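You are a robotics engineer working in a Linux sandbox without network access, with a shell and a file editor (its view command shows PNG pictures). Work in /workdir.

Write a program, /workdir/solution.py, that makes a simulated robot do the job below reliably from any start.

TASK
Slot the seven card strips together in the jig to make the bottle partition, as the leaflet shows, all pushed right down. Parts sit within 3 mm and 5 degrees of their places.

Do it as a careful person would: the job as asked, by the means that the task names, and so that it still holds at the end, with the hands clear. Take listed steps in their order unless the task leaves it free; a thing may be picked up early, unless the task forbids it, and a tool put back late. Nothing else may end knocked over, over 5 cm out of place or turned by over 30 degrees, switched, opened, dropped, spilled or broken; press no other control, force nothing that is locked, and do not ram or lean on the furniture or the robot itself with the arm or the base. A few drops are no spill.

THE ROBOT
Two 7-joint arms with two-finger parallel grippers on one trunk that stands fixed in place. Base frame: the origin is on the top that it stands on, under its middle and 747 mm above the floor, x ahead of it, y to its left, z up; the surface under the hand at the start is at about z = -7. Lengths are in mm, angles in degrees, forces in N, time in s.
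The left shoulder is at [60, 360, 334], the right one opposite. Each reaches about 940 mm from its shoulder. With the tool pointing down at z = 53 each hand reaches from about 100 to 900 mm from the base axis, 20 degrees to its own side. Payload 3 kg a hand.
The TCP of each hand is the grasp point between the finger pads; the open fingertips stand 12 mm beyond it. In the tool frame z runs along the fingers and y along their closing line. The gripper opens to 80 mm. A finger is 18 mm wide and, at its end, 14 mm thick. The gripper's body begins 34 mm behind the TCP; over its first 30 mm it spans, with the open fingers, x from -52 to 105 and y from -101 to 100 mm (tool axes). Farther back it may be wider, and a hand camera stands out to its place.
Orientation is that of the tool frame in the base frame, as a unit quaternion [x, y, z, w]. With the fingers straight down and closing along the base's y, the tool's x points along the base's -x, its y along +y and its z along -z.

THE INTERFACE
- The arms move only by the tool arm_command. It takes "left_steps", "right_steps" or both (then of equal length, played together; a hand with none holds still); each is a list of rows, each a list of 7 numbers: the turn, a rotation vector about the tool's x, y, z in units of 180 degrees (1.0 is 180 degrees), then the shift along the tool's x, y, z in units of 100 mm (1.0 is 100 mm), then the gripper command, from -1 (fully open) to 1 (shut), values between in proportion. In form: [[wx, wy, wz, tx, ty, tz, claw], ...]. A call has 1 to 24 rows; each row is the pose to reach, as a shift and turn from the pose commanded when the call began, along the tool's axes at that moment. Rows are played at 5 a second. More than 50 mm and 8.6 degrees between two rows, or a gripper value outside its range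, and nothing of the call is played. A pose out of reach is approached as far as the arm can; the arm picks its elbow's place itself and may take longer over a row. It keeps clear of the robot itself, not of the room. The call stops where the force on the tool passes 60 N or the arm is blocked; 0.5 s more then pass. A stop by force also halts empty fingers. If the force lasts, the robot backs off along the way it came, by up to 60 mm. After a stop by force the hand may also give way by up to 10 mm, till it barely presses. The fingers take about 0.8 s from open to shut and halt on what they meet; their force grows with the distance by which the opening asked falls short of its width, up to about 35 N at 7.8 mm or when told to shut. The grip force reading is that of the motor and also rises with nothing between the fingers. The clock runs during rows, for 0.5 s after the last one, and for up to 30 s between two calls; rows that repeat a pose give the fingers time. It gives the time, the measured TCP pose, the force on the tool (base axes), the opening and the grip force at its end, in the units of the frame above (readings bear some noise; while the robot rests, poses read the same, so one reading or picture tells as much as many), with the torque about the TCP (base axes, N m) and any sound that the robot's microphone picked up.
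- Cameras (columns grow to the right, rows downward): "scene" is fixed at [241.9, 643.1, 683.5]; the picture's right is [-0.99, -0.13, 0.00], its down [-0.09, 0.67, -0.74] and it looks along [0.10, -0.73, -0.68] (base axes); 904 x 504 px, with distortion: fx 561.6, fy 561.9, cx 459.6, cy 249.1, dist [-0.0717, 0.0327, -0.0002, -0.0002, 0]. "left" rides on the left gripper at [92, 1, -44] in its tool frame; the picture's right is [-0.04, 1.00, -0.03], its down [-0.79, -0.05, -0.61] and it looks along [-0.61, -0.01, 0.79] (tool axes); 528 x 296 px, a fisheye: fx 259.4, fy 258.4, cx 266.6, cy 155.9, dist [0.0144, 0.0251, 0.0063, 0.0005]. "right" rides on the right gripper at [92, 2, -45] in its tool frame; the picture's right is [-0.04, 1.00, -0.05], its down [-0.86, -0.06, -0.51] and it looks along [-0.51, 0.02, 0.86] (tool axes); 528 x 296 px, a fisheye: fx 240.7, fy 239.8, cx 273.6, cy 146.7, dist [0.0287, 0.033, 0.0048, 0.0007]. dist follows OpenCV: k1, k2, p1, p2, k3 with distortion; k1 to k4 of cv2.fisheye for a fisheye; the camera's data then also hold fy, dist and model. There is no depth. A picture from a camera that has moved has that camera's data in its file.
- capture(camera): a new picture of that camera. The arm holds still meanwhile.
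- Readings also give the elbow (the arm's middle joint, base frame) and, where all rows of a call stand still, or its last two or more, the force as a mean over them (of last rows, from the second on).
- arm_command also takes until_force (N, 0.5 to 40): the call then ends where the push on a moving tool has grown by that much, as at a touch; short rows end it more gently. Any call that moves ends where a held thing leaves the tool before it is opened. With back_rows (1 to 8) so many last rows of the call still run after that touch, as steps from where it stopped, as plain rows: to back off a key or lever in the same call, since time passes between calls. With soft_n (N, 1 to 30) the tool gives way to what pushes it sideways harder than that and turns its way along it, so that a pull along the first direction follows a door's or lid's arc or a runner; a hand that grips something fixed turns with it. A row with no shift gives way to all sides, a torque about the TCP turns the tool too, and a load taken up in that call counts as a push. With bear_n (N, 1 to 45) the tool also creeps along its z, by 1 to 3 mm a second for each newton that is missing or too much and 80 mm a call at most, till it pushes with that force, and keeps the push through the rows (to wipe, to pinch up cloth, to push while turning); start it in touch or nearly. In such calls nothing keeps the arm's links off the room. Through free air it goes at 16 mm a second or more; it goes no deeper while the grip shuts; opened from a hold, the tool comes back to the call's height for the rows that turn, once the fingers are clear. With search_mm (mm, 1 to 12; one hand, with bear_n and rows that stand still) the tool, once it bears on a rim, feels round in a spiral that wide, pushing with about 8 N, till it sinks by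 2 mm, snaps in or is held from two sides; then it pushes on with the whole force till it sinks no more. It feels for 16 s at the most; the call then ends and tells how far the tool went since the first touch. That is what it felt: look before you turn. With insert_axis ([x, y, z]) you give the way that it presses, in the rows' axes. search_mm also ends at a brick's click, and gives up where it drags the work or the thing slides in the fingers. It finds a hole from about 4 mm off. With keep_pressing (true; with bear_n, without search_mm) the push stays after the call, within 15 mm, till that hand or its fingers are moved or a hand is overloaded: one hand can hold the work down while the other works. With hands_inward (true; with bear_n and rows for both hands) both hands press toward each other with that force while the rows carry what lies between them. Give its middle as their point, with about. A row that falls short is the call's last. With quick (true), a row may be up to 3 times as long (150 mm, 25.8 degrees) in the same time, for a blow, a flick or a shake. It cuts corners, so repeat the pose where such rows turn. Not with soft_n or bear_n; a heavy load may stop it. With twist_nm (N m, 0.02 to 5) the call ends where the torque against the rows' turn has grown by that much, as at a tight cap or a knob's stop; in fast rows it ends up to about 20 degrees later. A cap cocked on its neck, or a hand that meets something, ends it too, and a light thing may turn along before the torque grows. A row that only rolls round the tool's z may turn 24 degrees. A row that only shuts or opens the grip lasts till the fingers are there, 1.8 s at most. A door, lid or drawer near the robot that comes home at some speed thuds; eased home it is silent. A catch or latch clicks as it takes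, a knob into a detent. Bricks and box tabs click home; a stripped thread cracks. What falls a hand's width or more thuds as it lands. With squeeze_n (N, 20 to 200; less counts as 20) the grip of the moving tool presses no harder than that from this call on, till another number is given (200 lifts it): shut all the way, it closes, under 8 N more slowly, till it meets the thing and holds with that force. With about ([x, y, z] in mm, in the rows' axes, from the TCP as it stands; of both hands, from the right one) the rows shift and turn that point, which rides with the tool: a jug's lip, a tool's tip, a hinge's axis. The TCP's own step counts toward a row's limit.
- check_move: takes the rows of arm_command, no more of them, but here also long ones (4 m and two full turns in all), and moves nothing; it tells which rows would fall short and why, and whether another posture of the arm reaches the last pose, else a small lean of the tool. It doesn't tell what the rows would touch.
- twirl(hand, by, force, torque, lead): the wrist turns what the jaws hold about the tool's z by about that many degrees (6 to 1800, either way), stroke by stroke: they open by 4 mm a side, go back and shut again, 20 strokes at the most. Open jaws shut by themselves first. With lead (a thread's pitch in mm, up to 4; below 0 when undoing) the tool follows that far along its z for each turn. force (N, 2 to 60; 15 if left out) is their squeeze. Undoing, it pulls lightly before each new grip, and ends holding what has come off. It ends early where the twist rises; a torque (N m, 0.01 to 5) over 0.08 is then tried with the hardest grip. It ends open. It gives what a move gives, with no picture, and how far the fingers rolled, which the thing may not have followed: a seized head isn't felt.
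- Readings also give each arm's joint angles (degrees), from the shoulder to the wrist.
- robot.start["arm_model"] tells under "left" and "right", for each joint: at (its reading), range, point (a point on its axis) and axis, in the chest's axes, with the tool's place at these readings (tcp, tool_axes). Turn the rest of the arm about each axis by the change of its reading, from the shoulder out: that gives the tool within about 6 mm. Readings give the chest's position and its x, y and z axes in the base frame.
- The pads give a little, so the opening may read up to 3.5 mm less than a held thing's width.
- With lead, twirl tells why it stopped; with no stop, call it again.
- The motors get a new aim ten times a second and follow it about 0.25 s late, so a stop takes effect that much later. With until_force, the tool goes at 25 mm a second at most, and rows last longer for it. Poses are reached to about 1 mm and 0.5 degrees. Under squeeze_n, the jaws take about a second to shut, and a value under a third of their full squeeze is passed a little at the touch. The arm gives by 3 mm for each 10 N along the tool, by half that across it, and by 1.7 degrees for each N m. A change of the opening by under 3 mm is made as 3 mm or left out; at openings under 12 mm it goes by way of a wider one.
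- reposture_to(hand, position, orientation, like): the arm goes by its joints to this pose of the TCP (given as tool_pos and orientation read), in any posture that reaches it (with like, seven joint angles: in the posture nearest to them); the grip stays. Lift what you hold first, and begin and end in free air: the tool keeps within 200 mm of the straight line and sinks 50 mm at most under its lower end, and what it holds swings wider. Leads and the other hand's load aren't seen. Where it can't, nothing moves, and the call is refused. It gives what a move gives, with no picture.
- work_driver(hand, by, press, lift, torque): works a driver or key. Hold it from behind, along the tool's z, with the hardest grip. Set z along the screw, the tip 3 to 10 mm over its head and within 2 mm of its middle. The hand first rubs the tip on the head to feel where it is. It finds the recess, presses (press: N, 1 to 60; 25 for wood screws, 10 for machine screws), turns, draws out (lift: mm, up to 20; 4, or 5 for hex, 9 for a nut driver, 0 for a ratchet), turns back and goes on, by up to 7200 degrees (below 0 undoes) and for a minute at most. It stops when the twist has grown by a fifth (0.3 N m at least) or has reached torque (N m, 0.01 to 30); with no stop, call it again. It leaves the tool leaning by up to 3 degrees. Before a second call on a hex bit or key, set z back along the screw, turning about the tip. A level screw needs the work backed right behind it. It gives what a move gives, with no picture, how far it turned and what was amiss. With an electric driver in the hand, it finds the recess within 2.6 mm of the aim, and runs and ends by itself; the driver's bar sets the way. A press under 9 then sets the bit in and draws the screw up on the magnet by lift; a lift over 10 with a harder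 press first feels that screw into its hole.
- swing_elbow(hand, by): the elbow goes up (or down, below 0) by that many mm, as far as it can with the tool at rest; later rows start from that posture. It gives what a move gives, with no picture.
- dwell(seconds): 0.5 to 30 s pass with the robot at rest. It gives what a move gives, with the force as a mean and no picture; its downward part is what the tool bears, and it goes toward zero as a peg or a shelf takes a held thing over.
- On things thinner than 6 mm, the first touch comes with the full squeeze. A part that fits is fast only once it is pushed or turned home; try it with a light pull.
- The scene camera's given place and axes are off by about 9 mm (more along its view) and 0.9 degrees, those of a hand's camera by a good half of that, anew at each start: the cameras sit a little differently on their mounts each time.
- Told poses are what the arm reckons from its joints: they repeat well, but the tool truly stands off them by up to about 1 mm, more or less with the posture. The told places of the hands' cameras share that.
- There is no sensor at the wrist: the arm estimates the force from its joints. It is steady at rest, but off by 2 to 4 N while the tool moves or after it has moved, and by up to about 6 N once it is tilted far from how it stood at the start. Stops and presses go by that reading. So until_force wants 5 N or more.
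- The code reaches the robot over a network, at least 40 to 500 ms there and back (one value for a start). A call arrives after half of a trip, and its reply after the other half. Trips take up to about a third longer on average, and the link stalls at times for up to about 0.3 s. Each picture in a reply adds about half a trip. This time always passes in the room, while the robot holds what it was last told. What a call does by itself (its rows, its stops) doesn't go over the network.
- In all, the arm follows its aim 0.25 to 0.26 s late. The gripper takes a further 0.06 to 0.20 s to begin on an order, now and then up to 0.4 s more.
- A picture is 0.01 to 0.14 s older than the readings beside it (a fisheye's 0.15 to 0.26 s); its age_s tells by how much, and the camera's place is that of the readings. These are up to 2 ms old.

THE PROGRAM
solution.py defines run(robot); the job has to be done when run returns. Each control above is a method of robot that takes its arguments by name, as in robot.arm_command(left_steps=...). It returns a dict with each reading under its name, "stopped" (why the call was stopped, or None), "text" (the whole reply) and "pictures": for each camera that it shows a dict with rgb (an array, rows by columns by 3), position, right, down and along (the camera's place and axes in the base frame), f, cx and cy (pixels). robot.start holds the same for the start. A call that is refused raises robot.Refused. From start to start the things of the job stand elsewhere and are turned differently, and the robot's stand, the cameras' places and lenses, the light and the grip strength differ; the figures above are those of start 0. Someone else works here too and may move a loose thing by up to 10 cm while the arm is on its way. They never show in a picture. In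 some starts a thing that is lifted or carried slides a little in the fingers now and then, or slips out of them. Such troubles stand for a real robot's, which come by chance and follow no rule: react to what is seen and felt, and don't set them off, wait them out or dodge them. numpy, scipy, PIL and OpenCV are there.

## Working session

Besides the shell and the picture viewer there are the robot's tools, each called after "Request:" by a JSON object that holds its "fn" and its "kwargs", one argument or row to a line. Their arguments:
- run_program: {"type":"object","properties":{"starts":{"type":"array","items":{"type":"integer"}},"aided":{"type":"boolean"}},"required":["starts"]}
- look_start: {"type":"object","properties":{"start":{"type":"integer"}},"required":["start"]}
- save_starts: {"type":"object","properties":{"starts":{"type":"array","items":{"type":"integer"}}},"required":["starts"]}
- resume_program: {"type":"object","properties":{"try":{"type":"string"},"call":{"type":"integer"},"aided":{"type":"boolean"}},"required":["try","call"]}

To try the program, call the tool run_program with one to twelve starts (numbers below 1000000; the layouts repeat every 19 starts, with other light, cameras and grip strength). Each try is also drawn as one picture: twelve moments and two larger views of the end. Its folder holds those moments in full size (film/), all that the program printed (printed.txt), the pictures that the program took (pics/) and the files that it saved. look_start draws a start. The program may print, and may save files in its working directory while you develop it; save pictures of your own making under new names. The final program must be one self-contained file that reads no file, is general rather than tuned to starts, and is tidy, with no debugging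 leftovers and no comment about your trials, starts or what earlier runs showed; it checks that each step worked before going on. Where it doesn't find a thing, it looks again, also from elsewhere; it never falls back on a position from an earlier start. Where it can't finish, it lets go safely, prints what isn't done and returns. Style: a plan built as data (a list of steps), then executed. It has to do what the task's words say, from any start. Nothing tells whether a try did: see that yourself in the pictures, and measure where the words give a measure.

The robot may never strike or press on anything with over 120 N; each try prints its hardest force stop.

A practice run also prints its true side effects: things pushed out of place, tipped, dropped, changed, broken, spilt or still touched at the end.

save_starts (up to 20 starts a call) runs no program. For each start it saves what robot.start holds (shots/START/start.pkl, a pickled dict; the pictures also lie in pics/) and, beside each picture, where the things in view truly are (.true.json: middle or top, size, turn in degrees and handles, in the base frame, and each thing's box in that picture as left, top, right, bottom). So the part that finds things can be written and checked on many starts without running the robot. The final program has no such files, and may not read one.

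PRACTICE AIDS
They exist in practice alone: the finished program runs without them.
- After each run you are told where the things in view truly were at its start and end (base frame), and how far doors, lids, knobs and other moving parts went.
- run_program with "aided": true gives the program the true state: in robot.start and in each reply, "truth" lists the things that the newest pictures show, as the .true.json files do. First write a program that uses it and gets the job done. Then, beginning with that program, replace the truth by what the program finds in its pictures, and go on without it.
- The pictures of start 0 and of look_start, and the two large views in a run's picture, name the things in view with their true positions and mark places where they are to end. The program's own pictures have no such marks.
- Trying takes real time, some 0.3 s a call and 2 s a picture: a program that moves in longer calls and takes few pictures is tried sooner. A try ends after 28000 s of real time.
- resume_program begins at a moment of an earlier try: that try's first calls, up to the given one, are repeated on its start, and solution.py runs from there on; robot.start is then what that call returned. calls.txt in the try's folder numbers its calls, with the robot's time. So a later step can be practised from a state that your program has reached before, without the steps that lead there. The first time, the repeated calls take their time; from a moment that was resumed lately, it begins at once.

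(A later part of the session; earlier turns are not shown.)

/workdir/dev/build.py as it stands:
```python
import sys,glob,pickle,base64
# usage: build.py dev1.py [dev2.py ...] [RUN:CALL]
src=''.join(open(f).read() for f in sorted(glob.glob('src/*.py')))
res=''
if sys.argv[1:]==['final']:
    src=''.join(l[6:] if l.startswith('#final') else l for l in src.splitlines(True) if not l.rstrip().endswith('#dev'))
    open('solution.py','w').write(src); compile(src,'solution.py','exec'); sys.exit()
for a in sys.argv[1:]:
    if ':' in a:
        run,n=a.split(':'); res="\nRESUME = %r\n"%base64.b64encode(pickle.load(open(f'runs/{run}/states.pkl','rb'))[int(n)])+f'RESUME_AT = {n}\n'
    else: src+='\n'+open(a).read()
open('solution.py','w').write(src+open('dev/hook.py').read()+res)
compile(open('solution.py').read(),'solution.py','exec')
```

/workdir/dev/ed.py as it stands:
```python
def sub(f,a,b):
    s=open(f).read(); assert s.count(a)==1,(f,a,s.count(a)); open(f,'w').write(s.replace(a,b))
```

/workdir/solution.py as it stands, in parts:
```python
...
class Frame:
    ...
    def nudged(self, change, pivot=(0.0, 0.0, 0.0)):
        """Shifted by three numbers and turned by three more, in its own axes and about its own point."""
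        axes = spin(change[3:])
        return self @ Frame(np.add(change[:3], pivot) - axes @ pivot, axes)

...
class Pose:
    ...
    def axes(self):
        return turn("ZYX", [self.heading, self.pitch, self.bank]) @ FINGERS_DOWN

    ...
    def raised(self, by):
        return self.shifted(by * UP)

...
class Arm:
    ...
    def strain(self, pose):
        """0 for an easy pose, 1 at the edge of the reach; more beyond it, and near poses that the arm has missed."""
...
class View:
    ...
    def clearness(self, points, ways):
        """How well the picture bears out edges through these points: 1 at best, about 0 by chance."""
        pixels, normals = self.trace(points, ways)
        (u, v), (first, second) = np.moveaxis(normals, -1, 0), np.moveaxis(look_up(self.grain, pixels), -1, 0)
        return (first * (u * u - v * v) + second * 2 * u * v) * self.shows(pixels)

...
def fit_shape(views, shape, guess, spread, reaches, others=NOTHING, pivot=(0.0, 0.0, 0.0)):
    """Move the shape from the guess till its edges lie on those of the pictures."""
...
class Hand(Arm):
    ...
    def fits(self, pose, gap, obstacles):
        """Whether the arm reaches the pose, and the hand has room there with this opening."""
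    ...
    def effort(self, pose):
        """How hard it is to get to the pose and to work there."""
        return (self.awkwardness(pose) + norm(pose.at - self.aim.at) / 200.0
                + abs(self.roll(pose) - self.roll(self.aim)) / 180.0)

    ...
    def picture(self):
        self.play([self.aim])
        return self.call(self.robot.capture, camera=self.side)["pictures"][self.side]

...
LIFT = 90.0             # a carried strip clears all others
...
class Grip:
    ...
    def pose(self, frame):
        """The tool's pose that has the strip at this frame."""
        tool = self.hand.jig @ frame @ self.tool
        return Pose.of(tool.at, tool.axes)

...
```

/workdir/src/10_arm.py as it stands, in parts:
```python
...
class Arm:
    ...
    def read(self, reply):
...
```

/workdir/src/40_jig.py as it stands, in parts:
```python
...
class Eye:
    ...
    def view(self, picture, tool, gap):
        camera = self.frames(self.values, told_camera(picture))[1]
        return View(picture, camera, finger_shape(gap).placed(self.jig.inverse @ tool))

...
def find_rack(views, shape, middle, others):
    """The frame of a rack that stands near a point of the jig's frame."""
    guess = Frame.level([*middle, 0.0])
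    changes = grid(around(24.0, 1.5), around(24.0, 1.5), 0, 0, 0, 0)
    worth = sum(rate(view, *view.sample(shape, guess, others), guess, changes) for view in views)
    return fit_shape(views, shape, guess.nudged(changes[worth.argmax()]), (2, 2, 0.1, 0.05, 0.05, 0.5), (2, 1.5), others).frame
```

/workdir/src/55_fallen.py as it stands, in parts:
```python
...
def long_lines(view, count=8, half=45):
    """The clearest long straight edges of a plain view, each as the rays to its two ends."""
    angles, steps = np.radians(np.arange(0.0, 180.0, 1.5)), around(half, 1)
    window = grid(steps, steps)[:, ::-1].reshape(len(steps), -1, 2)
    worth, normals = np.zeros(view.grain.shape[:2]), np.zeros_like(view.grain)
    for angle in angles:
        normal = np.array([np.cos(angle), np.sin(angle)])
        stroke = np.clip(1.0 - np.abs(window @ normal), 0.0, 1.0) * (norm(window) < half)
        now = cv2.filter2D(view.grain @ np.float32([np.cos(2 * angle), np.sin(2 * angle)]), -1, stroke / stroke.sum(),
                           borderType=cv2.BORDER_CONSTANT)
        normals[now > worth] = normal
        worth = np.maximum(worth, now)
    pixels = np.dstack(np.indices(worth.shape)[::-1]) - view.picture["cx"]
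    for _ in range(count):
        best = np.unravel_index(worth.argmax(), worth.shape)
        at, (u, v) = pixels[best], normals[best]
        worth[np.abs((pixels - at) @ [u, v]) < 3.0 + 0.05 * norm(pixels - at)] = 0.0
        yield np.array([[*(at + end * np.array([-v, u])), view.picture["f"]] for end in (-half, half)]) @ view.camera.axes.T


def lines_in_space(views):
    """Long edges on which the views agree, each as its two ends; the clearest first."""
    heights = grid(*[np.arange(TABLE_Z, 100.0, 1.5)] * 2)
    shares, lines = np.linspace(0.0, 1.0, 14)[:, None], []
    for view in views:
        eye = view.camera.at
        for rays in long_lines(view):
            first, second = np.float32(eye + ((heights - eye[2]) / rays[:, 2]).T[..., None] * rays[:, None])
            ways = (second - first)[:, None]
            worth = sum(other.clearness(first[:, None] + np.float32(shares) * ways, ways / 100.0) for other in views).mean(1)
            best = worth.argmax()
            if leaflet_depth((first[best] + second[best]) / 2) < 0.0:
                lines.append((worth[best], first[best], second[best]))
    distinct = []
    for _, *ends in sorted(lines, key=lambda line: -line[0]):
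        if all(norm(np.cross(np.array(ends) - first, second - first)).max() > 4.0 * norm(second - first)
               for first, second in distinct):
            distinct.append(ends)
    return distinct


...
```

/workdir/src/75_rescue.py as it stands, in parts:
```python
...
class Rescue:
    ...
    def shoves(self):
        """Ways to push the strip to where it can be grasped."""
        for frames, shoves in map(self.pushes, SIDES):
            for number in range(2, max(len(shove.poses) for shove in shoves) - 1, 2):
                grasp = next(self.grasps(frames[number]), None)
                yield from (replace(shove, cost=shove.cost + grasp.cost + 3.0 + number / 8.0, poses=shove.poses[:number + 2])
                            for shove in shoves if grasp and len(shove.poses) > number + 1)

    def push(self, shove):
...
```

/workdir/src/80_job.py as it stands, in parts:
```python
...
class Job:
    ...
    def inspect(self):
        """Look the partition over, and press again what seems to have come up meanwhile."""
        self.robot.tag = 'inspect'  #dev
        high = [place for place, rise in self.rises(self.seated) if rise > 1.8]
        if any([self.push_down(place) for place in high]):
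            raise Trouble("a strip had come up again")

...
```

```bash
cd /workdir && cat src/80_job.py
```

```text
# ---------------------------------------------------------------- the job

RACK_Y = {"left": 207.0, "right": -207.0}      # a rack stands about here, beyond each end of the jig
COUNT = {"long": 3, "short": 4}
SURVEY_SPOTS = [(x, y) for x in (340, 440) for y in (-100, -330, 100, 300)]      # in the base frame
SEARCH_SPOTS = grid(-20, around(220, 110), 15)
LIKELY, SURE = 8.0, 14.0      # evidence for a fallen strip
PATIENCE = 30                 # tries at picking up fallen strips, in all


def attempt(action, *arguments):
    """Do something that may not work out. False if it doesn't."""
    try:
        action(*arguments)
    except Trouble as trouble:
        print(f"Setback: {trouble}.")
        return False
    return True


class Job:
    """The two hands, the strips that still stand in the racks, and those that are in the jig."""

    def __init__(self, robot):
        self.robot = robot
        self.arms = self.hands = left, right = Hand(robot, "left"), Hand(robot, "right")
        left.partner, right.partner = right, left
        self.racks, self.loose, self.seated = {}, [], []
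        self.upset, self.rescues, self.dice = False, 0, np.random.default_rng(0)

    @property
    def busy_hand(self):
        return min(self.hands, key=lambda hand: hand.aim.at[2])

    @property
    def slots(self):
        return [rack @ Frame.level([0.0, y, RACK_Z + HEIGHT / 2])
                for side, rack in self.racks.items() for y in RACK_SLOTS[side]]

    @property
    def firm(self):
        return sum((RACKS[side].placed(frame) for side, frame in self.racks.items()), JIG + shapes_of(self.seated))

    @property
    def known(self):
        return self.firm + shapes_of(self.loose)

    @property
    def obstacles(self):
        return self.known + OTHERS_ROOM + ROBOT_FEET.placed(self.busy_hand.jig.inverse)

    def whim(self):
        """A made-up cost that grows with each rescue, so that what has failed is not just done again."""
        return min(self.rescues - 1.0, 6.0) * self.dice.random()

    def find_jig(self):
        self.robot.tag = 'jig'  #dev
        for x, y in SURVEY_SPOTS:
            rough = self.arms[y < 0].survey(x, y)
            hands = [hand for hand in self.arms if rough and hand.study_jig(rough)]
            if hands:
                self.hands = hands
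                if len(hands) == 1:
                    hands[0].partner.eye = Eye(hands[0].jig)
                return
        raise Trouble("the jig is not to be found")

    def looks(self, target, sights, favourite=None):
        """At least two views of a point of the jig's frame, by the favourite hand or else the handiest."""
        def cost(hand):
            return hand is not favourite, sum(hand.effort(hand.gaze(target, *sight)) for sight in sights)
        for hand in sorted(self.hands, key=cost):
            views = hand.looks(target, sights)
            if len(views) > 1:
                return views
        raise Trouble("neither hand gets a view of the work")

    def find_strips(self):
        self.robot.tag = 'rack'  #dev
        self.loose = []
        for side in sorted(RACKS, key=lambda side: side != self.busy_hand.side):
            middle = (0.0, RACK_Y[side])
            views = self.looks([*middle, 50.0], [(0, 8, 190, -125), (0, 8, 190, 125)])
            strips = find_standing(views, middle, (100.0, 80.0), self.seated)
            if side not in self.racks:
                self.racks[side] = find_rack(views, RACKS[side], middle, self.known + shapes_of(strips))
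            self.loose += [strip for strip in strips
                           if any(abs(strip.frame.at[1] - slot.at[1]) < 6.0 for slot in self.slots)]
        note('found', [(s.kind, s.frame.at) for s in self.loose])  #dev

    def choose(self, strips, place):
        """The easiest way to bring one of the strips to the place: the strip, the grip, and its frames at both ends."""
        options = [(strip, Grip(hand, strip.kind, along, pitch),
                    half_turned(strip.frame, turned), half_turned(place.frame, laid_turned))
                   for strip in strips for hand, along, pitch, turned, laid_turned in itertools.product(
                       self.hands, ALONG[strip.kind], (0.0, 10.0, 17.0, 24.0, -8.0), (False, True), (False, True))]
        return min(options, key=lambda option: option[1].cost(*option[2:]) + abs(option[2].yaw) / 180.0
                   + 0.5 * (option[1].hand is not self.busy_hand))

    def pick(self, place):
        """Take hold of a strip for the place, after a last look at it. Returns it with the tool's pose there."""
        strips = [strip for strip in self.loose if strip.kind == place.kind]
        if not strips:
            raise Trouble(f"no {place.kind} strip stands in a rack")
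        strip, grip, *_ = self.choose(strips, place)
        self.loose.remove(strip)
        self.robot.tag = 'strip'  #dev
        views = self.looks(strip.frame.at + 25.0 * UP, [(0, 12, 165, -95), (0, 12, 165, 95)], grip.hand)
        seen = find_standing(views, strip.frame.at[:2], (45.0, 5.0), self.loose + self.seated)
        if not seen or seen[0].kind != place.kind:
            raise Trouble(f"a {place.kind} strip no longer stands where it did")
        _, grip, source, target = self.choose(seen[:1], place)
        note('plan', strip.kind, source.at, grip.hand.side, grip.along, grip.pitch, round(source.yaw), round(target.yaw), strip.frame.change_to(seen[0].frame))  #dev
        self.robot.tag = f'held {grip.kind} {grip.along:.2f} {grip.pitch}'  #dev
        load = Load(grip, source)
        return load, load.grip.pose(target)

    def slot_in(self, place):
        """Bring a strip from its rack to the place, after tidying up if the last try at that went wrong."""
        if self.upset:
            self.tidy_up(place)
        if place not in self.seated:
            self.upset = True
            self.bring(*self.pick(place))
            self.seated.append(place)
        self.upset = False

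    def bring(self, load, home):
        try:
            load.carry_to(home)
            load.work_down(home)
        except Trouble:
            if load.hand.holds:
                self.shelve(load.grip)
            raise

    def set_down(self, grip, frames):
        """Stand the held strip at the handiest of the frames, and return that one."""
        hand, obstacles = grip.hand, self.obstacles
        if not hand.holds:
            raise Trouble(f"the fingers do not hold the {grip.kind} strip")

        def cost(option):
            pose = grip.pose(half_turned(*option))
            return hand.effort(pose) + 10.0 * hand.strain(pose.raised(LIFT)) + 20.0 * (not hand.fits(pose, 0.0, obstacles))
        frame, turned = min(itertools.product(frames, (False, True)), key=cost)
        hand.set_down(grip.pose(half_turned(frame, turned)))
        return frame

    def shelve(self, grip):
        """Stand the held strip in a free slot of a rack."""
        self.set_down(grip, [slot for slot in self.slots
                             if all(abs(strip.frame.at[1] - slot.at[1]) > 17.0 for strip in self.loose)])

    def missing_kinds(self):
        there = [strip.kind for strip in self.loose + self.seated]
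        return [kind for kind in COUNT if there.count(kind) < COUNT[kind]]

    def search(self, near, expected):
        """Look for a missing strip, first about the given point and then all over the work place."""
        spots, finds = SEARCH_SPOTS + self.dice.uniform(-1.0, 1.0, 3) * [20.0, 35.0, 0.0], [(LIKELY, None)]
        for spot in [near, *sorted(spots, key=lambda spot: norm(spot - near))]:
            worth, strip = self.look_for_strip(spot, expected)
            if worth > 0.7 * LIKELY and norm((strip.frame.at - spot)[:2]) > 60.0:
                worth, strip = self.look_for_strip(strip.frame.at, [strip])
            finds.append((worth, strip))
            if worth > SURE:
                break
        return max(finds, key=lambda find: find[0])[1]

    def look_for_strip(self, spot, expected):
        spot = np.clip(spot, [-100.0, -260.0, 0.0], [0.0, 260.0, 15.0])
        hand = min(self.hands, key=lambda hand: abs(hand.span(Pose(hand.jig.point(spot + 120.0 * UP), 0.0)) - 450.0))
        hand.opening = 80.0
        self.robot.tag = f'fallen {self.robot.n}'  #dev
        views = hand.looks(spot, [(0, 15, 215, -115), (0, 35, 225, 0), (0, 15, 215, 115), (-70, 0, 205, 70)])
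        find = find_fallen(views, self.missing_kinds(), spot, self.known, expected) if len(views) > 1 else (0.0, None)
        report(self, hand, spot, expected, find[1])  #dev
        return find

    def tidy_up(self, place):
        """Take stock after a setback, and stand what has fallen in a rack again, unless it fell into its place."""
        near, expected = self.busy_hand.tool.at, [place]
        while self.rescues < PATIENCE:
            self.let_go()
#final            self.find_strips()
            if 'again' in vars(self): near, expected, _ = vars(self).pop('again')  #dev
            else: self.find_strips()  #dev
            self.again = near, expected, 0; checkpoint(self, 'search'); del self.again  #dev
            strip = self.missing_kinds() and self.search(near, expected)
            if not strip:
                return
            self.rescues += 1
            if place not in self.seated and is_caught(strip, place):
                self.seated.append(place)
                self.push_down(place)
            else:
                self.found = strip; checkpoint(self, 'found'); del self.found  #dev
                remedy = Rescue(self, strip, place).choose()
                if not remedy:
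                    print(f"For now the fingers cannot get at a fallen {strip.kind} strip.")
                    return
                attempt(*remedy)
            near, expected = strip.frame.at, [strip]

    def push_down(self, place):
        """Press on the strip's top edge, and feel that it is right down at both ends. True if it gave way."""
        befores, afters = np.transpose([self.press(place.frame.point([along, 0.0, HEIGHT / 2]))
                                        for along in (0.0, -PITCH, PITCH)])
        say('p' + ','.join('%.1f' % b + ('>%.1f' % a) * int(a != b) for b, a in zip(befores, afters)))  #dev
        if max(afters[1:]) > 2.0:
            raise Trouble(f"a {place.kind} strip stays {max(afters[1:]):.0f} mm high")
        return max(befores - afters) > 1.0

    def press(self, point):
        """Press on a point of the jig's frame, askew so that no strip gets between the fingers."""
        options = [(hand, hand.tips_at(point, heading, pitch)) for hand, heading, pitch in itertools.product(
            self.hands, range(-150, 180, 30), (0.0, 12.0, 24.0)) if heading % 90]
        hand, flush = min(options, key=lambda option: option[0].effort(option[1]) + option[1].pitch / 12.0)
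        return hand.press(flush)

    def inspect(self):
        """Look the partition over, and press again what seems to have come up meanwhile."""
        self.robot.tag = 'inspect'  #dev
        high = [place for place, rise in self.rises(self.seated) if rise > 1.8]
        if any([self.push_down(place) for place in high]):
            raise Trouble("a strip had come up again")

    def rises(self, places):
        """For each place, how far the higher end of its strip stands above it."""
        views = self.busy_hand.looks(30.0 * UP, [(0, 30, 175, -70), (0, 0, 175, 70), (-90, 10, 185, 0)])
        for place in places:
            fit = fit_seated(views, place, [other for other in self.seated if other is not place])
            ends = [[end * LENGTH[place.kind] / 2, 0.0, 0.0] for end in (1, -1)]
            note('seated', place.kind, place.frame.change_to(fit.frame), round(fit.support, 2))  #dev
            yield place, np.max((fit.frame.point(ends) - place.frame.point(ends))[:, 2]) * (place.kind == "short")

    def clear_hands(self):
        for hand in (self.busy_hand, self.busy_hand.partner):
            hand.park()

    def let_go(self):
        for hand in self.arms:
            hand.let_go()


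# ---------------------------------------------------------------- the plan

@dataclass(frozen=True)
class Step:
    words: str
    action: Callable
    arguments: tuple = ()
    tries: int = 4

    def perform(self, job):
        """Try the step till it works. False if it doesn't."""
        return any(checkpoint(job, self.words) or attempt(self.action, job, *self.arguments) for _ in range(self.tries))  #dev
#final        return any(attempt(self.action, job, *self.arguments) for _ in range(self.tries))


# The leaflet's steps: the long strips with their slots up, then the inner and the outer short ones with theirs down.
LEAFLET = [("long", [("far", PITCH, 0.0), ("middle", 0.0, 0.0), ("near", -PITCH, 0.0)]),
           ("short", [("inner left", 0.0, 0.5 * PITCH), ("inner right", 0.0, -0.5 * PITCH)]),
           ("short", [("outer left", 0.0, 1.5 * PITCH), ("outer right", 0.0, -1.5 * PITCH)])]


def make_plan():
    plan = [Step("find the jig", Job.find_jig), Step("find the strips", Job.find_strips)]
    for kind, places in LEAFLET:
        for name, x, y in places:
            place = Strip(kind, Frame.level([x, y, HEIGHT / 2], 90.0 if kind == "long" else 0.0))
            plan.append(Step(f"slot in the {name} {kind} strip", Job.slot_in, (place,), tries=9))
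            if kind == "short":
                plan.append(Step(f"push the {name} {kind} strip right down", Job.push_down, (place,)))
        plan.append(Step("check that all strips so far are right down", Job.inspect))
    return plan + [Step("take the hands clear", Job.clear_hands)]


def run(robot):
    job, plan = restore() or Job(robot), make_plan()  #dev
#final    job, plan = Job(robot), make_plan()
    for number, step in enumerate(plan):
        if number < getattr(job, 'number', 0): continue  #dev
        job.number = number  #dev
        if before(job, step): return  #dev
        if not step.perform(job):
            print('FAILED', step.words)  #dev
#final            print("Not done: " + "; ".join(rest.words for rest in plan[number:]) + ".")
            attempt(job.let_go)
            attempt(job.clear_hands)
            return
    print("The partition is made, with all seven strips right down.")
```

```bash
cd /workdir && cp -r src old/src_v5 && cat > /tmp/e.py <<'EOF'
exec(open('dev/ed.py').read())
import inspect
print(inspect.getsource(sub) if False else open('dev/ed.py').read())
EOF
python3 /tmp/e.py
```

```text
def sub(f,a,b):
    s=open(f).read(); assert s.count(a)==1,(f,a,s.count(a)); open(f,'w').write(s.replace(a,b))
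```

```bash
cd /workdir && cat > /tmp/e.py <<'EOF'
exec(open('dev/ed.py').read())
sub('src/40_jig.py',"""    return fit_shape(views, shape, guess.nudged(changes[worth.argmax()]), (2, 2, 0.1, 0.05, 0.05, 0.5), (2, 1.5), others).frame
""","""    guess = guess.nudged(changes[worth.argmax()])
    return fit_shape(views, shape, guess, (2, 2, 0.1, 0.05, 0.05, 0.5), (2, 1.5), others).frame
""")
sub('src/55_fallen.py',"""        yield np.array([[*(at + end * np.array([-v, u])), view.picture["f"]] for end in (-half, half)]) @ view.camera.axes.T
""","""        ends = at + np.outer((-half, half), (-v, u))
        yield np.insert(ends, 2, view.picture["f"], 1) @ view.camera.axes.T
""")
sub('src/55_fallen.py',"""            worth = sum(other.clearness(first[:, None] + np.float32(shares) * ways, ways / 100.0) for other in views).mean(1)
""","""            points = first[:, None] + np.float32(shares) * ways
            worth = sum(other.clearness(points, ways / 100.0) for other in views).mean(1)
""")
sub('src/75_rescue.py',"""                yield from (replace(shove, cost=shove.cost + grasp.cost + 3.0 + number / 8.0, poses=shove.poses[:number + 2])
                            for shove in shoves if grasp and len(shove.poses) > number + 1)
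""","""                for shove in shoves:
                    if grasp and len(shove.poses) > number + 1:
                        cost = shove.cost + grasp.cost + 3.0 + number / 8.0
                        yield replace(shove, cost=cost, poses=shove.poses[:number + 2])
""")
EOF
python3 /tmp/e.py && python3 dev/build.py final && awk 'length>120' solution.py; grep -n "DBG\|say(\|note(\|checkpoint\|#dev\|#final\|\.tag\|open(" solution.py; python3 -m pyflakes solution.py 2>&1 | head; wc -l solution.py; cp solution.py old/final_a.py; tail -50 solution.py
```

```text
            return hand.effort(pose) + 10.0 * hand.strain(pose.raised(LIFT)) + 20.0 * (not hand.fits(pose, 0.0, obstacles))
python3.13: No module named pyflakes
1658 solution.py
    def clear_hands(self):
        for hand in (self.busy_hand, self.busy_hand.partner):
            hand.park()

    def let_go(self):
        for hand in self.arms:
            hand.let_go()


# ---------------------------------------------------------------- the plan

@dataclass(frozen=True)
class Step:
    words: str
    action: Callable
    arguments: tuple = ()
    tries: int = 4

    def perform(self, job):
        """Try the step till it works. False if it doesn't."""
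        return any(attempt(self.action, job, *self.arguments) for _ in range(self.tries))


# The leaflet's steps: the long strips with their slots up, then the inner and the outer short ones with theirs down.
LEAFLET = [("long", [("far", PITCH, 0.0), ("middle", 0.0, 0.0), ("near", -PITCH, 0.0)]),
           ("short", [("inner left", 0.0, 0.5 * PITCH), ("inner right", 0.0, -0.5 * PITCH)]),
           ("short", [("outer left", 0.0, 1.5 * PITCH), ("outer right", 0.0, -1.5 * PITCH)])]


def make_plan():
    plan = [Step("find the jig", Job.find_jig), Step("find the strips", Job.find_strips)]
    for kind, places in LEAFLET:
        for name, x, y in places:
            place = Strip(kind, Frame.level([x, y, HEIGHT / 2], 90.0 if kind == "long" else 0.0))
            plan.append(Step(f"slot in the {name} {kind} strip", Job.slot_in, (place,), tries=9))
            if kind == "short":
                plan.append(Step(f"push the {name} {kind} strip right down", Job.push_down, (place,)))
        plan.append(Step("check that all strips so far are right down", Job.inspect))
    return plan + [Step("take the hands clear", Job.clear_hands)]


def run(robot):
    job, plan = Job(robot), make_plan()
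    for number, step in enumerate(plan):
        if not step.perform(job):
            print("Not done: " + "; ".join(rest.words for rest in plan[number:]) + ".")
            attempt(job.let_go)
            attempt(job.clear_hands)
            return
    print("The partition is made, with all seven strips right down.")
```

```bash
cd /workdir && cat > /tmp/e.py <<'EOF'
exec(open('dev/ed.py').read())
sub('src/80_job.py',"""            return hand.effort(pose) + 10.0 * hand.strain(pose.raised(LIFT)) + 20.0 * (not hand.fits(pose, 0.0, obstacles))
""","""            cramped = not hand.fits(pose, 0.0, obstacles)
            return hand.effort(pose) + 10.0 * hand.strain(pose.raised(LIFT)) + 20.0 * cramped
""")
EOF
python3 /tmp/e.py && python3 dev/build.py final && awk 'length>120' solution.py; cp solution.py old/final_a.py; ls shots | wc -l; ls shots | head -70 | tr '\n' ' '; ls shots/0 shots/0/pics; ls v | head -50
```

```text
60
0 1 10 100 101 102 103 104 105 106 107 108 109 11 110 111 112 113 114 115 116 117 12 13 14 15 16 17 18 19 2 20 21 22 23 24 25 26 27 28 29 3 30 31 32 33 34 35 36 37 38 39 4 44 5 50 6 7 8 9 shots/0:
pics
start.pkl

shots/0/pics:
000_left.json
000_left.png
000_left.true.json
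000_right.json
000_right.png
000_right.true.json
000_scene.json
000_scene.png
000_scene.true.json
cal.pkl
m1.png
m2.png
m3.png
sc0.png
sc1.png
sc2.png
sc3.png
sc4.png
```

Request:
{"fn": "run_program", "kwargs": {
  "starts": [171,172,173,174,175,176,177,178,179,180,181,182]
}}

```text
start 171: the program ran to its end; ended at 697 s after 361 calls; force stops 0; side effects: none; picture: runs/091_start171/film.png
truly, at the start (base frame, mm): long strip middle [367.0, 263.0, 29.0], turned -14.0 degrees; long strip middle [359.0, 230.0, 29.0], turned -14.0 degrees; long strip middle [351.0, 197.0, 29.0], turned -14.0 degrees; short strip middle [274.0, -114.0, 29.0], turned -14.0 degrees; short strip middle [266.0, -147.0, 29.0], turned -14.0 degrees; short strip middle [258.0, -179.0, 29.0], turned -14.0 degrees; short strip middle [250.0, -212.0, 29.0], turned -14.0 degrees; leaflet middle [516.0, 14.0, 118.0], turned -107.0 degrees; green swatch middle [473.0, 347.0, 12.0], turned -104.0 degrees; blue swatch middle [481.0, 424.0, 12.0], turned -104.0 degrees; spine cloth roll middle [673.0, 253.0, 6.0], turned -106.0 degrees; orange swatch middle [516.0, 502.0, 12.0], turned -106.0 degrees; purple swatch middle [300.0, 383.0, 12.0], turned -115.0 degrees; cream swatch middle [310.0, 460.0, 12.0], turned -81.0 degrees; spine cloth roll middle [293.0, -301.0, 6.0], turned -115.0 degrees; leaflet middle [718.0, 534.0, 118.0], turned -102.0 degrees
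truly, at the end (base frame, mm): long strip middle [275.0, 45.0, 33.0], turned -104.0 degrees; long strip middle [311.0, 36.0, 33.0], turned -104.0 degrees; long strip middle [348.0, 26.0, 33.0], turned -104.0 degrees; short strip middle [307.0, 17.0, 33.0], turned -14.0 degrees; short strip middle [316.0, 54.0, 33.0], turned -14.0 degrees; short strip middle [325.0, 91.0, 33.0], turned -14.0 degrees; short strip middle [298.0, -19.0, 33.0], turned -14.0 degrees; red swatch middle [361.0, 532.0, 12.0], turned -104.0 degrees; binding nut middle [297.0, 602.0, -2.0], turned 88.0 degrees; title cover middle [375.0, 707.0, 12.0], turned -104.0 degrees; cream swatch middle [310.0, 460.0, 12.0], turned -81.0 degrees; cut board pile middle [454.0, -457.0, 10.0], turned -16.0 degrees; orange swatch middle [516.0, 502.0, 12.0], turned -106.0 degrees; purple swatch middle [300.0, 383.0, 12.0], turned -115.0 degrees; blue swatch middle [481.0, 424.0, 12.0], turned -104.0 degrees; green swatch middle [473.0, 347.0, 12.0], turned -104.0 degrees
The partition is made, with all seven strips right down.

start 172: the program ran to its end; ended at 2373 s after 1106 calls; force stops 0; side effects: none; picture: runs/091_start172/film.png
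truly, at the start (base frame, mm): long strip middle [299.0, 264.0, 27.0], turned 3.0 degrees; long strip middle [305.0, 233.0, 27.0], turned 3.0 degrees; long strip middle [303.0, 201.0, 27.0], turned 3.0 degrees; short strip middle [321.0, -125.0, 27.0], turned 3.0 degrees; short strip middle [323.0, -156.0, 27.0], turned 3.0 degrees; short strip middle [324.0, -188.0, 27.0], turned 3.0 degrees; short strip middle [326.0, -219.0, 27.0], turned 3.0 degrees; spine cloth roll middle [573.0, 334.0, 7.0], turned -130.0 degrees; green swatch middle [373.0, 366.0, 13.0], turned -73.0 degrees; cut board pile middle [551.0, -345.0, 13.0], turned -29.0 degrees; leaflet middle [577.0, 38.0, 128.0], turned -80.0 degrees; blue swatch middle [351.0, 452.0, 13.0], turned -78.0 degrees; spine cloth roll middle [388.0, -280.0, 7.0], turned -91.0 degrees; leaflet middle [558.0, 627.0, 128.0], turned -87.0 degrees; orange swatch middle [364.0, 526.0, 13.0], turned -82.0 degrees
truly, at the end (base frame, mm): long strip middle [301.0, 155.0, 1.0], turned 6.0 degrees; long strip middle [312.0, 33.0, 31.0], turned -87.0 degrees; long strip middle [347.0, 35.0, 31.0], turned -87.0 degrees; short strip middle [321.0, -125.0, 27.0], turned 3.0 degrees; short strip middle [323.0, -156.0, 27.0], turned 3.0 degrees; short strip middle [324.0, -188.0, 27.0], turned 3.0 degrees; short strip middle [326.0, -219.0, 27.0], turned 3.0 degrees; orange swatch middle [364.0, 526.0, 13.0], turned -82.0 degrees; leaflet middle [558.0, 627.0, 128.0], turned -87.0 degrees; red swatch middle [214.0, 521.0, 13.0], turned -87.0 degrees; blue swatch middle [351.0, 452.0, 13.0], turned -78.0 degrees; title cover middle [176.0, 693.0, 13.0], turned -87.0 degrees; cream swatch middle [196.0, 444.0, 13.0], turned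 -87.0 degrees; binding nut middle [134.0, 607.0, -1.0], turned 148.0 degrees; green swatch middle [373.0, 366.0, 13.0], turned -73.0 degrees; purple swatch middle [212.0, 369.0, 13.0], turned -87.0 degrees
Setback: the left arm was stopped: the held thing left the tool; the commanded pose is now the measured one.
Setback: the right arm does not reach [233. 181. 125.].
Setback: the right arm does not reach [233. 180. 125.].
Setback: the right arm does not reach [233. 180. 125.].
Setback: the fingers do not hold the long strip.
Setback: no long strip stands in a rack.
Setback: no long strip stands in a rack.
Setback: no long strip stands in a rack.
Setback: no long strip stands in a rack.
Setback: no long strip stands in a rack.
Setback: no long strip stands in a rack.
Setback: no long strip stands in a rack.
Setback: no long strip stands in a rack.
Not done: slot in the near long strip; check that all strips so far are right down; slot in the inner left short strip; push the inner left short strip right down; slot in the inner right short strip; push the inner right short strip right down; check that all strips so far are right down; slot in the outer left short strip; push the outer left short strip right down; slot in the outer right short strip; push the outer right short strip right down; check that all strips so far are right down; take the hands clear.

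start 173: the program ran to its end; ended at 642 s after 365 calls; force stops 0; side effects: none; picture: runs/091_start173/film.png
truly, at the start (base frame, mm): 
truly, at the end (base frame, mm): long strip middle [310.0, 106.0, 30.0], turned -85.0 degrees; long strip middle [346.0, 109.0, 30.0], turned -85.0 degrees; long strip middle [382.0, 113.0, 30.0], turned -85.0 degrees; short strip middle [341.0, 163.0, 30.0], turned 5.0 degrees; short strip middle [344.0, 127.0, 30.0], turned 5.0 degrees; short strip middle [348.0, 91.0, 30.0], turned 5.0 degrees; short strip middle [351.0, 55.0, 30.0], turned 5.0 degrees; orange swatch middle [371.0, 607.0, 11.0], turned -84.0 degrees; blue swatch middle [379.0, 531.0, 11.0], turned -85.0 degrees; red swatch middle [223.0, 595.0, 11.0], turned -71.0 degrees; green swatch middle [388.0, 452.0, 11.0], turned -85.0 degrees; cream swatch middle [188.0, 514.0, 11.0], turned -89.0 degrees; leaflet middle [567.0, 710.0, 117.0], turned -83.0 degrees; purple swatch middle [233.0, 442.0, 11.0], turned -85.0 degrees; title cover middle [186.0, 765.0, 11.0], turned -85.0 degrees; binding nut middle [125.0, 687.0, -3.0], turned 141.0 degrees
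The partition is made, with all seven strips right down.

start 174: the program ran to its end; ended at 797 s after 438 calls; force stops 0; side effects: none; picture: runs/091_start174/film.png
truly, at the start (base frame, mm): long strip middle [375.0, 314.0, 34.0], turned -3.0 degrees; long strip middle [373.0, 280.0, 34.0], turned -3.0 degrees; long strip middle [372.0, 246.0, 34.0], turned -3.0 degrees; short strip middle [355.0, -74.0, 34.0], turned -3.0 degrees; short strip middle [354.0, -108.0, 34.0], turned -3.0 degrees; short strip middle [352.0, -141.0, 34.0], turned -3.0 degrees; short strip middle [350.0, -175.0, 34.0], turned -3.0 degrees; spine cloth roll middle [593.0, 350.0, 11.0], turned -103.0 degrees; leaflet middle [645.0, 66.0, 134.0], turned -93.0 degrees; green swatch middle [465.0, 406.0, 17.0], turned -85.0 degrees; cut board pile middle [606.0, -298.0, 15.0], turned 118.0 degrees; spine cloth roll middle [458.0, -329.0, 11.0], turned -104.0 degrees; blue swatch middle [456.0, 493.0, 17.0], turned -93.0 degrees; purple swatch middle [299.0, 425.0, 17.0], turned -93.0 degrees; orange swatch middle [460.0, 564.0, 17.0], turned -93.0 degrees; cream swatch middle [269.0, 501.0, 17.0], turned -91.0 degrees
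truly, at the end (base frame, mm): long strip middle [326.0, 83.0, 38.0], turned -93.0 degrees; long strip middle [363.0, 81.0, 38.0], turned -93.0 degrees; long strip middle [401.0, 79.0, 38.0], turned -93.0 degrees; short strip middle [364.0, 100.0, 38.0], turned -3.0 degrees; short strip middle [363.0, 62.0, 38.0], turned -3.0 degrees; short strip middle [366.0, 137.0, 38.0], turned -3.0 degrees; short strip middle [361.0, 24.0, 38.0], turned -3.0 degrees; red swatch middle [295.0, 584.0, 17.0], turned -103.0 degrees; cream swatch middle [269.0, 501.0, 17.0], turned -91.0 degrees; orange swatch middle [460.0, 564.0, 17.0], turned -93.0 degrees; blue swatch middle [456.0, 493.0, 17.0], turned -93.0 degrees; binding nut middle [234.0, 667.0, 3.0], turned 49.0 degrees; title cover middle [298.0, 751.0, 17.0], turned -93.0 degrees; purple swatch middle [299.0, 425.0, 17.0], turned -93.0 degrees; green swatch middle [465.0, 406.0, 17.0], turned -85.0 degrees; leaflet middle [668.0, 643.0, 134.0], turned -91.0 degrees
Setback: a short strip slid in the fingers.
Setback: a short strip slid in the fingers.
The partition is made, with all seven strips right down.

start 175: the program ran to its end; ended at 641 s after 377 calls; force stops 0; side effects: none; picture: runs/091_start175/film.png
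truly, at the start (base frame, mm): long strip middle [339.0, 132.0, 31.0], turned 5.0 degrees; long strip middle [342.0, 100.0, 31.0], turned 5.0 degrees; long strip middle [345.0, 68.0, 31.0], turned 5.0 degrees; short strip middle [373.0, -255.0, 31.0], turned 5.0 degrees; short strip middle [376.0, -287.0, 31.0], turned 5.0 degrees; short strip middle [359.0, -321.0, 31.0], turned 5.0 degrees; short strip middle [382.0, -351.0, 31.0], turned 5.0 degrees; spine cloth roll middle [439.0, -422.0, 8.0], turned 99.0 degrees; cut board pile middle [675.0, -444.0, 55.0], turned 12.0 degrees; leaflet middle [617.0, -85.0, 131.0], turned -94.0 degrees; spine cloth roll middle [619.0, 187.0, 8.0], turned -49.0 degrees; green swatch middle [404.0, 252.0, 16.0], turned -84.0 degrees; blue swatch middle [395.0, 323.0, 16.0], turned -85.0 degrees; orange swatch middle [389.0, 401.0, 16.0], turned -81.0 degrees; leaflet middle [587.0, 503.0, 131.0], turned -85.0 degrees; purple swatch middle [206.0, 220.0, 16.0], turned -83.0 degrees
truly, at the end (base frame, mm): long strip middle [325.0, -102.0, 35.0], turned -85.0 degrees; long strip middle [360.0, -99.0, 35.0], turned -85.0 degrees; long strip middle [396.0, -96.0, 35.0], turned -85.0 degrees; short strip middle [358.0, -81.0, 35.0], turned 5.0 degrees; short strip middle [362.0, -117.0, 35.0], turned 5.0 degrees; short strip middle [365.0, -153.0, 35.0], turned 5.0 degrees; short strip middle [355.0, -45.0, 35.0], turned 5.0 degrees; title cover middle [203.0, 557.0, 16.0], turned -85.0 degrees; leaflet middle [587.0, 503.0, 131.0], turned -85.0 degrees; orange swatch middle [389.0, 401.0, 16.0], turned -81.0 degrees; spine cloth roll middle [439.0, -422.0, 8.0], turned 99.0 degrees; red swatch middle [246.0, 386.0, 16.0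], turned -85.0 degrees; binding nut middle [151.0, 411.0, 2.0], turned 131.0 degrees; blue swatch middle [395.0, 323.0, 16.0], turned -85.0 degrees
Setback: a short strip slid in the fingers.
The partition is made, with all seven strips right down.

start 176: the program ran to its end; ended at 637 s after 312 calls; force stops 0; side effects: none; picture: runs/091_start176/film.png
truly, at the start (base frame, mm): long strip middle [303.0, -166.0, 28.0], turned 13.0 degrees; long strip middle [305.0, -201.0, 28.0], turned 13.0 degrees; long strip middle [318.0, -232.0, 28.0], turned 13.0 degrees; short strip middle [392.0, -544.0, 28.0], turned 13.0 degrees; short strip middle [399.0, -577.0, 28.0], turned 13.0 degrees; short strip middle [407.0, -610.0, 28.0], turned 13.0 degrees; short strip middle [415.0, -642.0, 28.0], turned 13.0 degrees; spine cloth roll middle [506.0, -112.0, 5.0], turned -117.0 degrees; leaflet middle [595.0, -411.0, 131.0], turned -79.0 degrees; leaflet middle [494.0, 235.0, 131.0], turned -77.0 degrees; green swatch middle [351.0, -52.0, 11.0], turned -66.0 degrees; blue swatch middle [331.0, 29.0, 11.0], turned -77.0 degrees; orange swatch middle [335.0, 108.0, 11.0], turned -77.0 degrees; purple swatch middle [199.0, -80.0, 11.0], turned -77.0 degrees; red swatch middle [193.0, 82.0, 11.0], turned -70.0 degrees; spine cloth roll middle [488.0, -736.0, 5.0], turned -126.0 degrees
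truly, at the end (base frame, mm): long strip middle [393.0, -385.0, 32.0], turned -77.0 degrees; long strip middle [356.0, -394.0, 32.0], turned -77.0 degrees; long strip middle [320.0, -402.0, 32.0], turned -77.0 degrees; short strip middle [370.0, -449.0, 32.0], turned 13.0 degrees; short strip middle [344.0, -339.0, 32.0], turned 13.0 degrees; short strip middle [361.0, -412.0, 32.0], turned 13.0 degrees; short strip middle [352.0, -375.0, 32.0], turned 13.0 degrees; spine cloth roll middle [488.0, -736.0, 5.0], turned -126.0 degrees; leaflet middle [595.0, -411.0, 131.0], turned -79.0 degrees
The partition is made, with all seven strips right down.

start 177: the program ran to its end; ended at 640 s after 357 calls; force stops 0; side effects: none; picture: runs/091_start177/film.png
truly, at the start (base frame, mm): 
truly, at the end (base frame, mm): long strip middle [334.0, -138.0, 37.0], turned -104.0 degrees; long strip middle [263.0, -119.0, 37.0], turned -104.0 degrees; long strip middle [298.0, -129.0, 37.0], turned -104.0 degrees; short strip middle [294.0, -147.0, 38.0], turned -14.0 degrees; short strip middle [312.0, -75.0, 37.0], turned -14.0 degrees; short strip middle [303.0, -111.0, 37.0], turned 166.0 degrees; short strip middle [285.0, -183.0, 37.0], turned -14.0 degrees; title cover middle [367.0, 542.0, 18.0], turned -104.0 degrees; spine cloth roll middle [266.0, -544.0, 10.0], turned -117.0 degrees; cut board pile middle [446.0, -540.0, 18.0], turned -16.0 degrees; binding nut middle [327.0, 418.0, 4.0], turned 128.0 degrees; red swatch middle [351.0, 366.0, 17.0], turned -104.0 degrees; cream swatch middle [311.0, 298.0, 17.0], turned -104.0 degrees
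The partition is made, with all seven strips right down.

start 178: the program ran to its end; ended at 762 s after 384 calls; force stops 0; side effects: none; picture: runs/091_start178/film.png
truly, at the start (base frame, mm): long strip middle [350.0, 206.0, 32.0], turned -8.0 degrees; long strip middle [335.0, 175.0, 32.0], turned -8.0 degrees; long strip middle [330.0, 143.0, 32.0], turned -8.0 degrees; short strip middle [283.0, -177.0, 32.0], turned -8.0 degrees; short strip middle [278.0, -209.0, 32.0], turned -8.0 degrees; short strip middle [274.0, -242.0, 32.0], turned -8.0 degrees; short strip middle [269.0, -274.0, 32.0], turned -8.0 degrees; spine cloth roll middle [601.0, 254.0, 9.0], turned -125.0 degrees; leaflet middle [565.0, -30.0, 127.0], turned -100.0 degrees; green swatch middle [437.0, 303.0, 16.0], turned -98.0 degrees; blue swatch middle [438.0, 380.0, 16.0], turned -98.0 degrees; cut board pile middle [489.0, -394.0, 16.0], turned -20.0 degrees; spine cloth roll middle [315.0, -390.0, 9.0], turned -85.0 degrees; orange swatch middle [470.0, 452.0, 16.0], turned -98.0 degrees; purple swatch middle [275.0, 327.0, 16.0], turned -98.0 degrees; leaflet middle [666.0, 511.0, 127.0], turned -98.0 degrees
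truly, at the end (base frame, mm): long strip middle [270.0, -17.0, 36.0], turned -98.0 degrees; long strip middle [306.0, -22.0, 36.0], turned -98.0 degrees; long strip middle [342.0, -27.0, 36.0], turned -98.0 degrees; short strip middle [309.0, -4.0, 36.0], turned -8.0 degrees; short strip middle [304.0, -40.0, 36.0], turned -8.0 degrees; short strip middle [314.0, 32.0, 36.0], turned -8.0 degrees; short strip middle [298.0, -76.0, 36.0], turned -9.0 degrees; title cover middle [305.0, 652.0, 17.0], turned -98.0 degrees; red swatch middle [298.0, 488.0, 16.0], turned -115.0 degrees; binding nut middle [203.0, 564.0, 3.0], turned 138.0 degrees; cream swatch middle [278.0, 411.0, 16.0], turned -98.0 degrees; orange swatch middle [470.0, 452.0, 16.0], turned -98.0 degrees; spine cloth roll middle [315.0, -390.0, 9.0], turned -85.0 degrees; blue swatch middle [438.0, 380.0, 16.0], turned -98.0 degrees; cut board pile middle [489.0, -394.0, 16.0], turned -20.0 degrees; leaflet middle [666.0, 511.0, 127.0], turned -98.0 degrees
Setback: a short strip slid in the fingers.
The partition is made, with all seven strips right down.

start 179: the program ran to its end; ended at 772 s after 388 calls; force stops 0; side effects: none; picture: runs/091_start179/film.png
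truly, at the start (base frame, mm): long strip middle [337.0, 198.0, 34.0], turned -8.0 degrees; long strip middle [333.0, 166.0, 34.0], turned -8.0 degrees; long strip middle [281.0, -219.0, 34.0], turned 172.0 degrees; short strip middle [272.0, -283.0, 34.0], turned 172.0 degrees; short strip middle [285.0, -187.0, 34.0], turned -8.0 degrees; short strip middle [277.0, -251.0, 34.0], turned -8.0 degrees; short strip middle [329.0, 134.0, 34.0], turned -8.0 degrees; spine cloth roll middle [609.0, 231.0, 13.0], turned -90.0 degrees; leaflet middle [529.0, -55.0, 138.0], turned -101.0 degrees; cut board pile middle [499.0, -494.0, 18.0], turned -12.0 degrees; green swatch middle [434.0, 295.0, 19.0], turned -98.0 degrees; spine cloth roll middle [360.0, -407.0, 13.0], turned -128.0 degrees; leaflet middle [660.0, 505.0, 138.0], turned -98.0 degrees; blue swatch middle [424.0, 378.0, 19.0], turned -97.0 degrees; orange swatch middle [465.0, 444.0, 19.0], turned -98.0 degrees
truly, at the end (base frame, mm): long strip middle [306.0, -32.0, 38.0], turned -98.0 degrees; long strip middle [342.0, -37.0, 38.0], turned -98.0 degrees; long strip middle [271.0, -27.0, 38.0], turned 82.0 degrees; short strip middle [299.0, -86.0, 38.0], turned 172.0 degrees; short strip middle [304.0, -50.0, 38.0], turned -8.0 degrees; short strip middle [314.0, 22.0, 38.0], turned -8.0 degrees; short strip middle [309.0, -14.0, 38.0], turned -8.0 degrees; title cover middle [298.0, 642.0, 19.0], turned -98.0 degrees; red swatch middle [302.0, 466.0, 19.0], turned -98.0 degrees; binding nut middle [207.0, 542.0, 5.0], turned 102.0 degrees; cut board pile middle [499.0, -494.0, 18.0], turned -12.0 degrees; orange swatch middle [465.0, 444.0, 19.0], turned -98.0 degrees; spine cloth roll middle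 [360.0, -407.0, 13.0], turned -128.0 degrees; cream swatch middle [270.0, 394.0, 19.0], turned -98.0 degrees; blue swatch middle [424.0, 378.0, 19.0], turned -97.0 degrees; leaflet middle [660.0, 505.0, 138.0], turned -98.0 degrees
Setback: a short strip slid in the fingers.
The partition is made, with all seven strips right down.

start 180: the program ran to its end; ended at 742 s after 442 calls; force stops 0; side effects: none; picture: runs/091_start180/film.png
truly, at the start (base frame, mm): long strip middle [270.0, 343.0, 33.0], turned 12.0 degrees; long strip middle [276.0, 311.0, 33.0], turned 12.0 degrees; long strip middle [355.0, -69.0, 33.0], turned -168.0 degrees; short strip middle [348.0, -37.0, 33.0], turned 12.0 degrees; short strip middle [283.0, 279.0, 33.0], turned -168.0 degrees; short strip middle [362.0, -102.0, 33.0], turned 12.0 degrees; short strip middle [369.0, -134.0, 33.0], turned 12.0 degrees; cut board pile middle [633.0, -227.0, 53.0], turned 15.0 degrees; leaflet middle [566.0, 95.0, 130.0], turned -79.0 degrees; spine cloth roll middle [456.0, 386.0, 11.0], turned -73.0 degrees; green swatch middle [319.0, 458.0, 17.0], turned -79.0 degrees; leaflet middle [472.0, 740.0, 130.0], turned -78.0 degrees; blue swatch middle [287.0, 533.0, 17.0], turned -76.0 degrees; orange swatch middle [309.0, 617.0, 17.0], turned -78.0 degrees; spine cloth roll middle [485.0, -260.0, 11.0], turned -107.0 degrees; purple swatch middle [175.0, 441.0, 17.0], turned -63.0 degrees
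truly, at the end (base frame, mm): long strip middle [281.0, 107.0, 37.0], turned -78.0 degrees; long strip middle [317.0, 115.0, 37.0], turned -78.0 degrees; long strip middle [353.0, 122.0, 37.0], turned 102.0 degrees; short strip middle [306.0, 169.0, 37.0], turned -168.0 degrees; short strip middle [328.0, 60.0, 37.0], turned -168.0 degrees; short strip middle [313.0, 133.0, 37.0], turned 12.0 degrees; short strip middle [321.0, 97.0, 37.0], turned 12.0 degrees; leaflet middle [472.0, 740.0, 130.0], turned -78.0 degrees; orange swatch middle [309.0, 617.0, 17.0], turned -78.0 degrees; blue swatch middle [287.0, 533.0, 17.0], turned -76.0 degrees; green swatch middle [319.0, 458.0, 17.0], turned -79.0 degrees; red swatch middle [148.0, 584.0, 17.0], turned -78.0 degrees; purple swatch middle [175.0, 441.0, 17.0], turned -63.0 degrees; spine cloth roll middle [456.0, 386.0, 11.0], turned -73.0 degrees; title cover middle [85.0, 748.0, 17.0], turned -78.0 degrees
Setback: a short strip slid in the fingers.
Setback: the right arm was stopped: the held thing left the tool; the commanded pose is now the measured one.
The partition is made, with all seven strips right down.

start 181: the program ran to its end; ended at 673 s after 356 calls; force stops 1, the hardest at 60 N; side effects: none; picture: runs/091_start181/film.png
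truly, at the start (base frame, mm): long strip middle [321.0, 255.0, 29.0], turned -10.0 degrees; long strip middle [248.0, -161.0, 29.0], turned -10.0 degrees; long strip middle [236.0, -228.0, 29.0], turned -10.0 degrees; short strip middle [254.0, -128.0, 29.0], turned -10.0 degrees; short strip middle [315.0, 221.0, 29.0], turned -10.0 degrees; short strip middle [242.0, -194.0, 29.0], turned -10.0 degrees; short strip middle [309.0, 188.0, 29.0], turned -10.0 degrees; leaflet middle [506.0, -34.0, 119.0], turned -91.0 degrees; orange swatch middle [458.0, 494.0, 12.0], turned -100.0 degrees; leaflet middle [655.0, 547.0, 119.0], turned -100.0 degrees; blue swatch middle [423.0, 423.0, 12.0], turned -100.0 degrees; green swatch middle [421.0, 346.0, 12.0], turned -100.0 degrees; spine cloth roll middle [536.0, 243.0, 7.0], turned -49.0 degrees; cream swatch middle [285.0, 456.0, 12.0], turned -81.0 degrees; red swatch middle [287.0, 522.0, 12.0], turned -84.0 degrees; purple swatch middle [259.0, 374.0, 12.0], turned -100.0 degrees
truly, at the end (base frame, mm): long strip middle [280.0, 24.0, 33.0], turned -100.0 degrees; long strip middle [318.0, 17.0, 33.0], turned -100.0 degrees; long strip middle [244.0, 31.0, 33.0], turned 80.0 degrees; short strip middle [284.0, 43.0, 33.0], turned -10.0 degrees; short strip middle [290.0, 80.0, 33.0], turned -10.0 degrees; short strip middle [271.0, -32.0, 33.0], turned -10.0 degrees; short strip middle [277.0, 5.0, 33.0], turned -10.0 degrees; red swatch middle [287.0, 522.0, 12.0], turned -84.0 degrees; title cover middle [298.0, 698.0, 13.0], turned -100.0 degrees; cream swatch middle [285.0, 456.0, 12.0], turned -81.0 degrees; orange swatch middle [458.0, 494.0, 12.0], turned -100.0 degrees; binding nut middle [225.0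, 654.0, -1.0], turned 50.0 degrees; blue swatch middle [423.0, 423.0, 12.0], turned -100.0 degrees; purple swatch middle [259.0, 374.0, 12.0], turned -100.0 degrees; cut board pile middle [462.0, -397.0, 10.0], turned 34.0 degrees; leaflet middle [655.0, 547.0, 119.0], turned -100.0 degrees
The partition is made, with all seven strips right down.

start 182: the program ran to its end; ended at 671 s after 358 calls; force stops 0; side effects: none; picture: runs/091_start182/film.png
truly, at the start (base frame, mm): 
truly, at the end (base frame, mm): 
The partition is made, with all seven strips right down.
```

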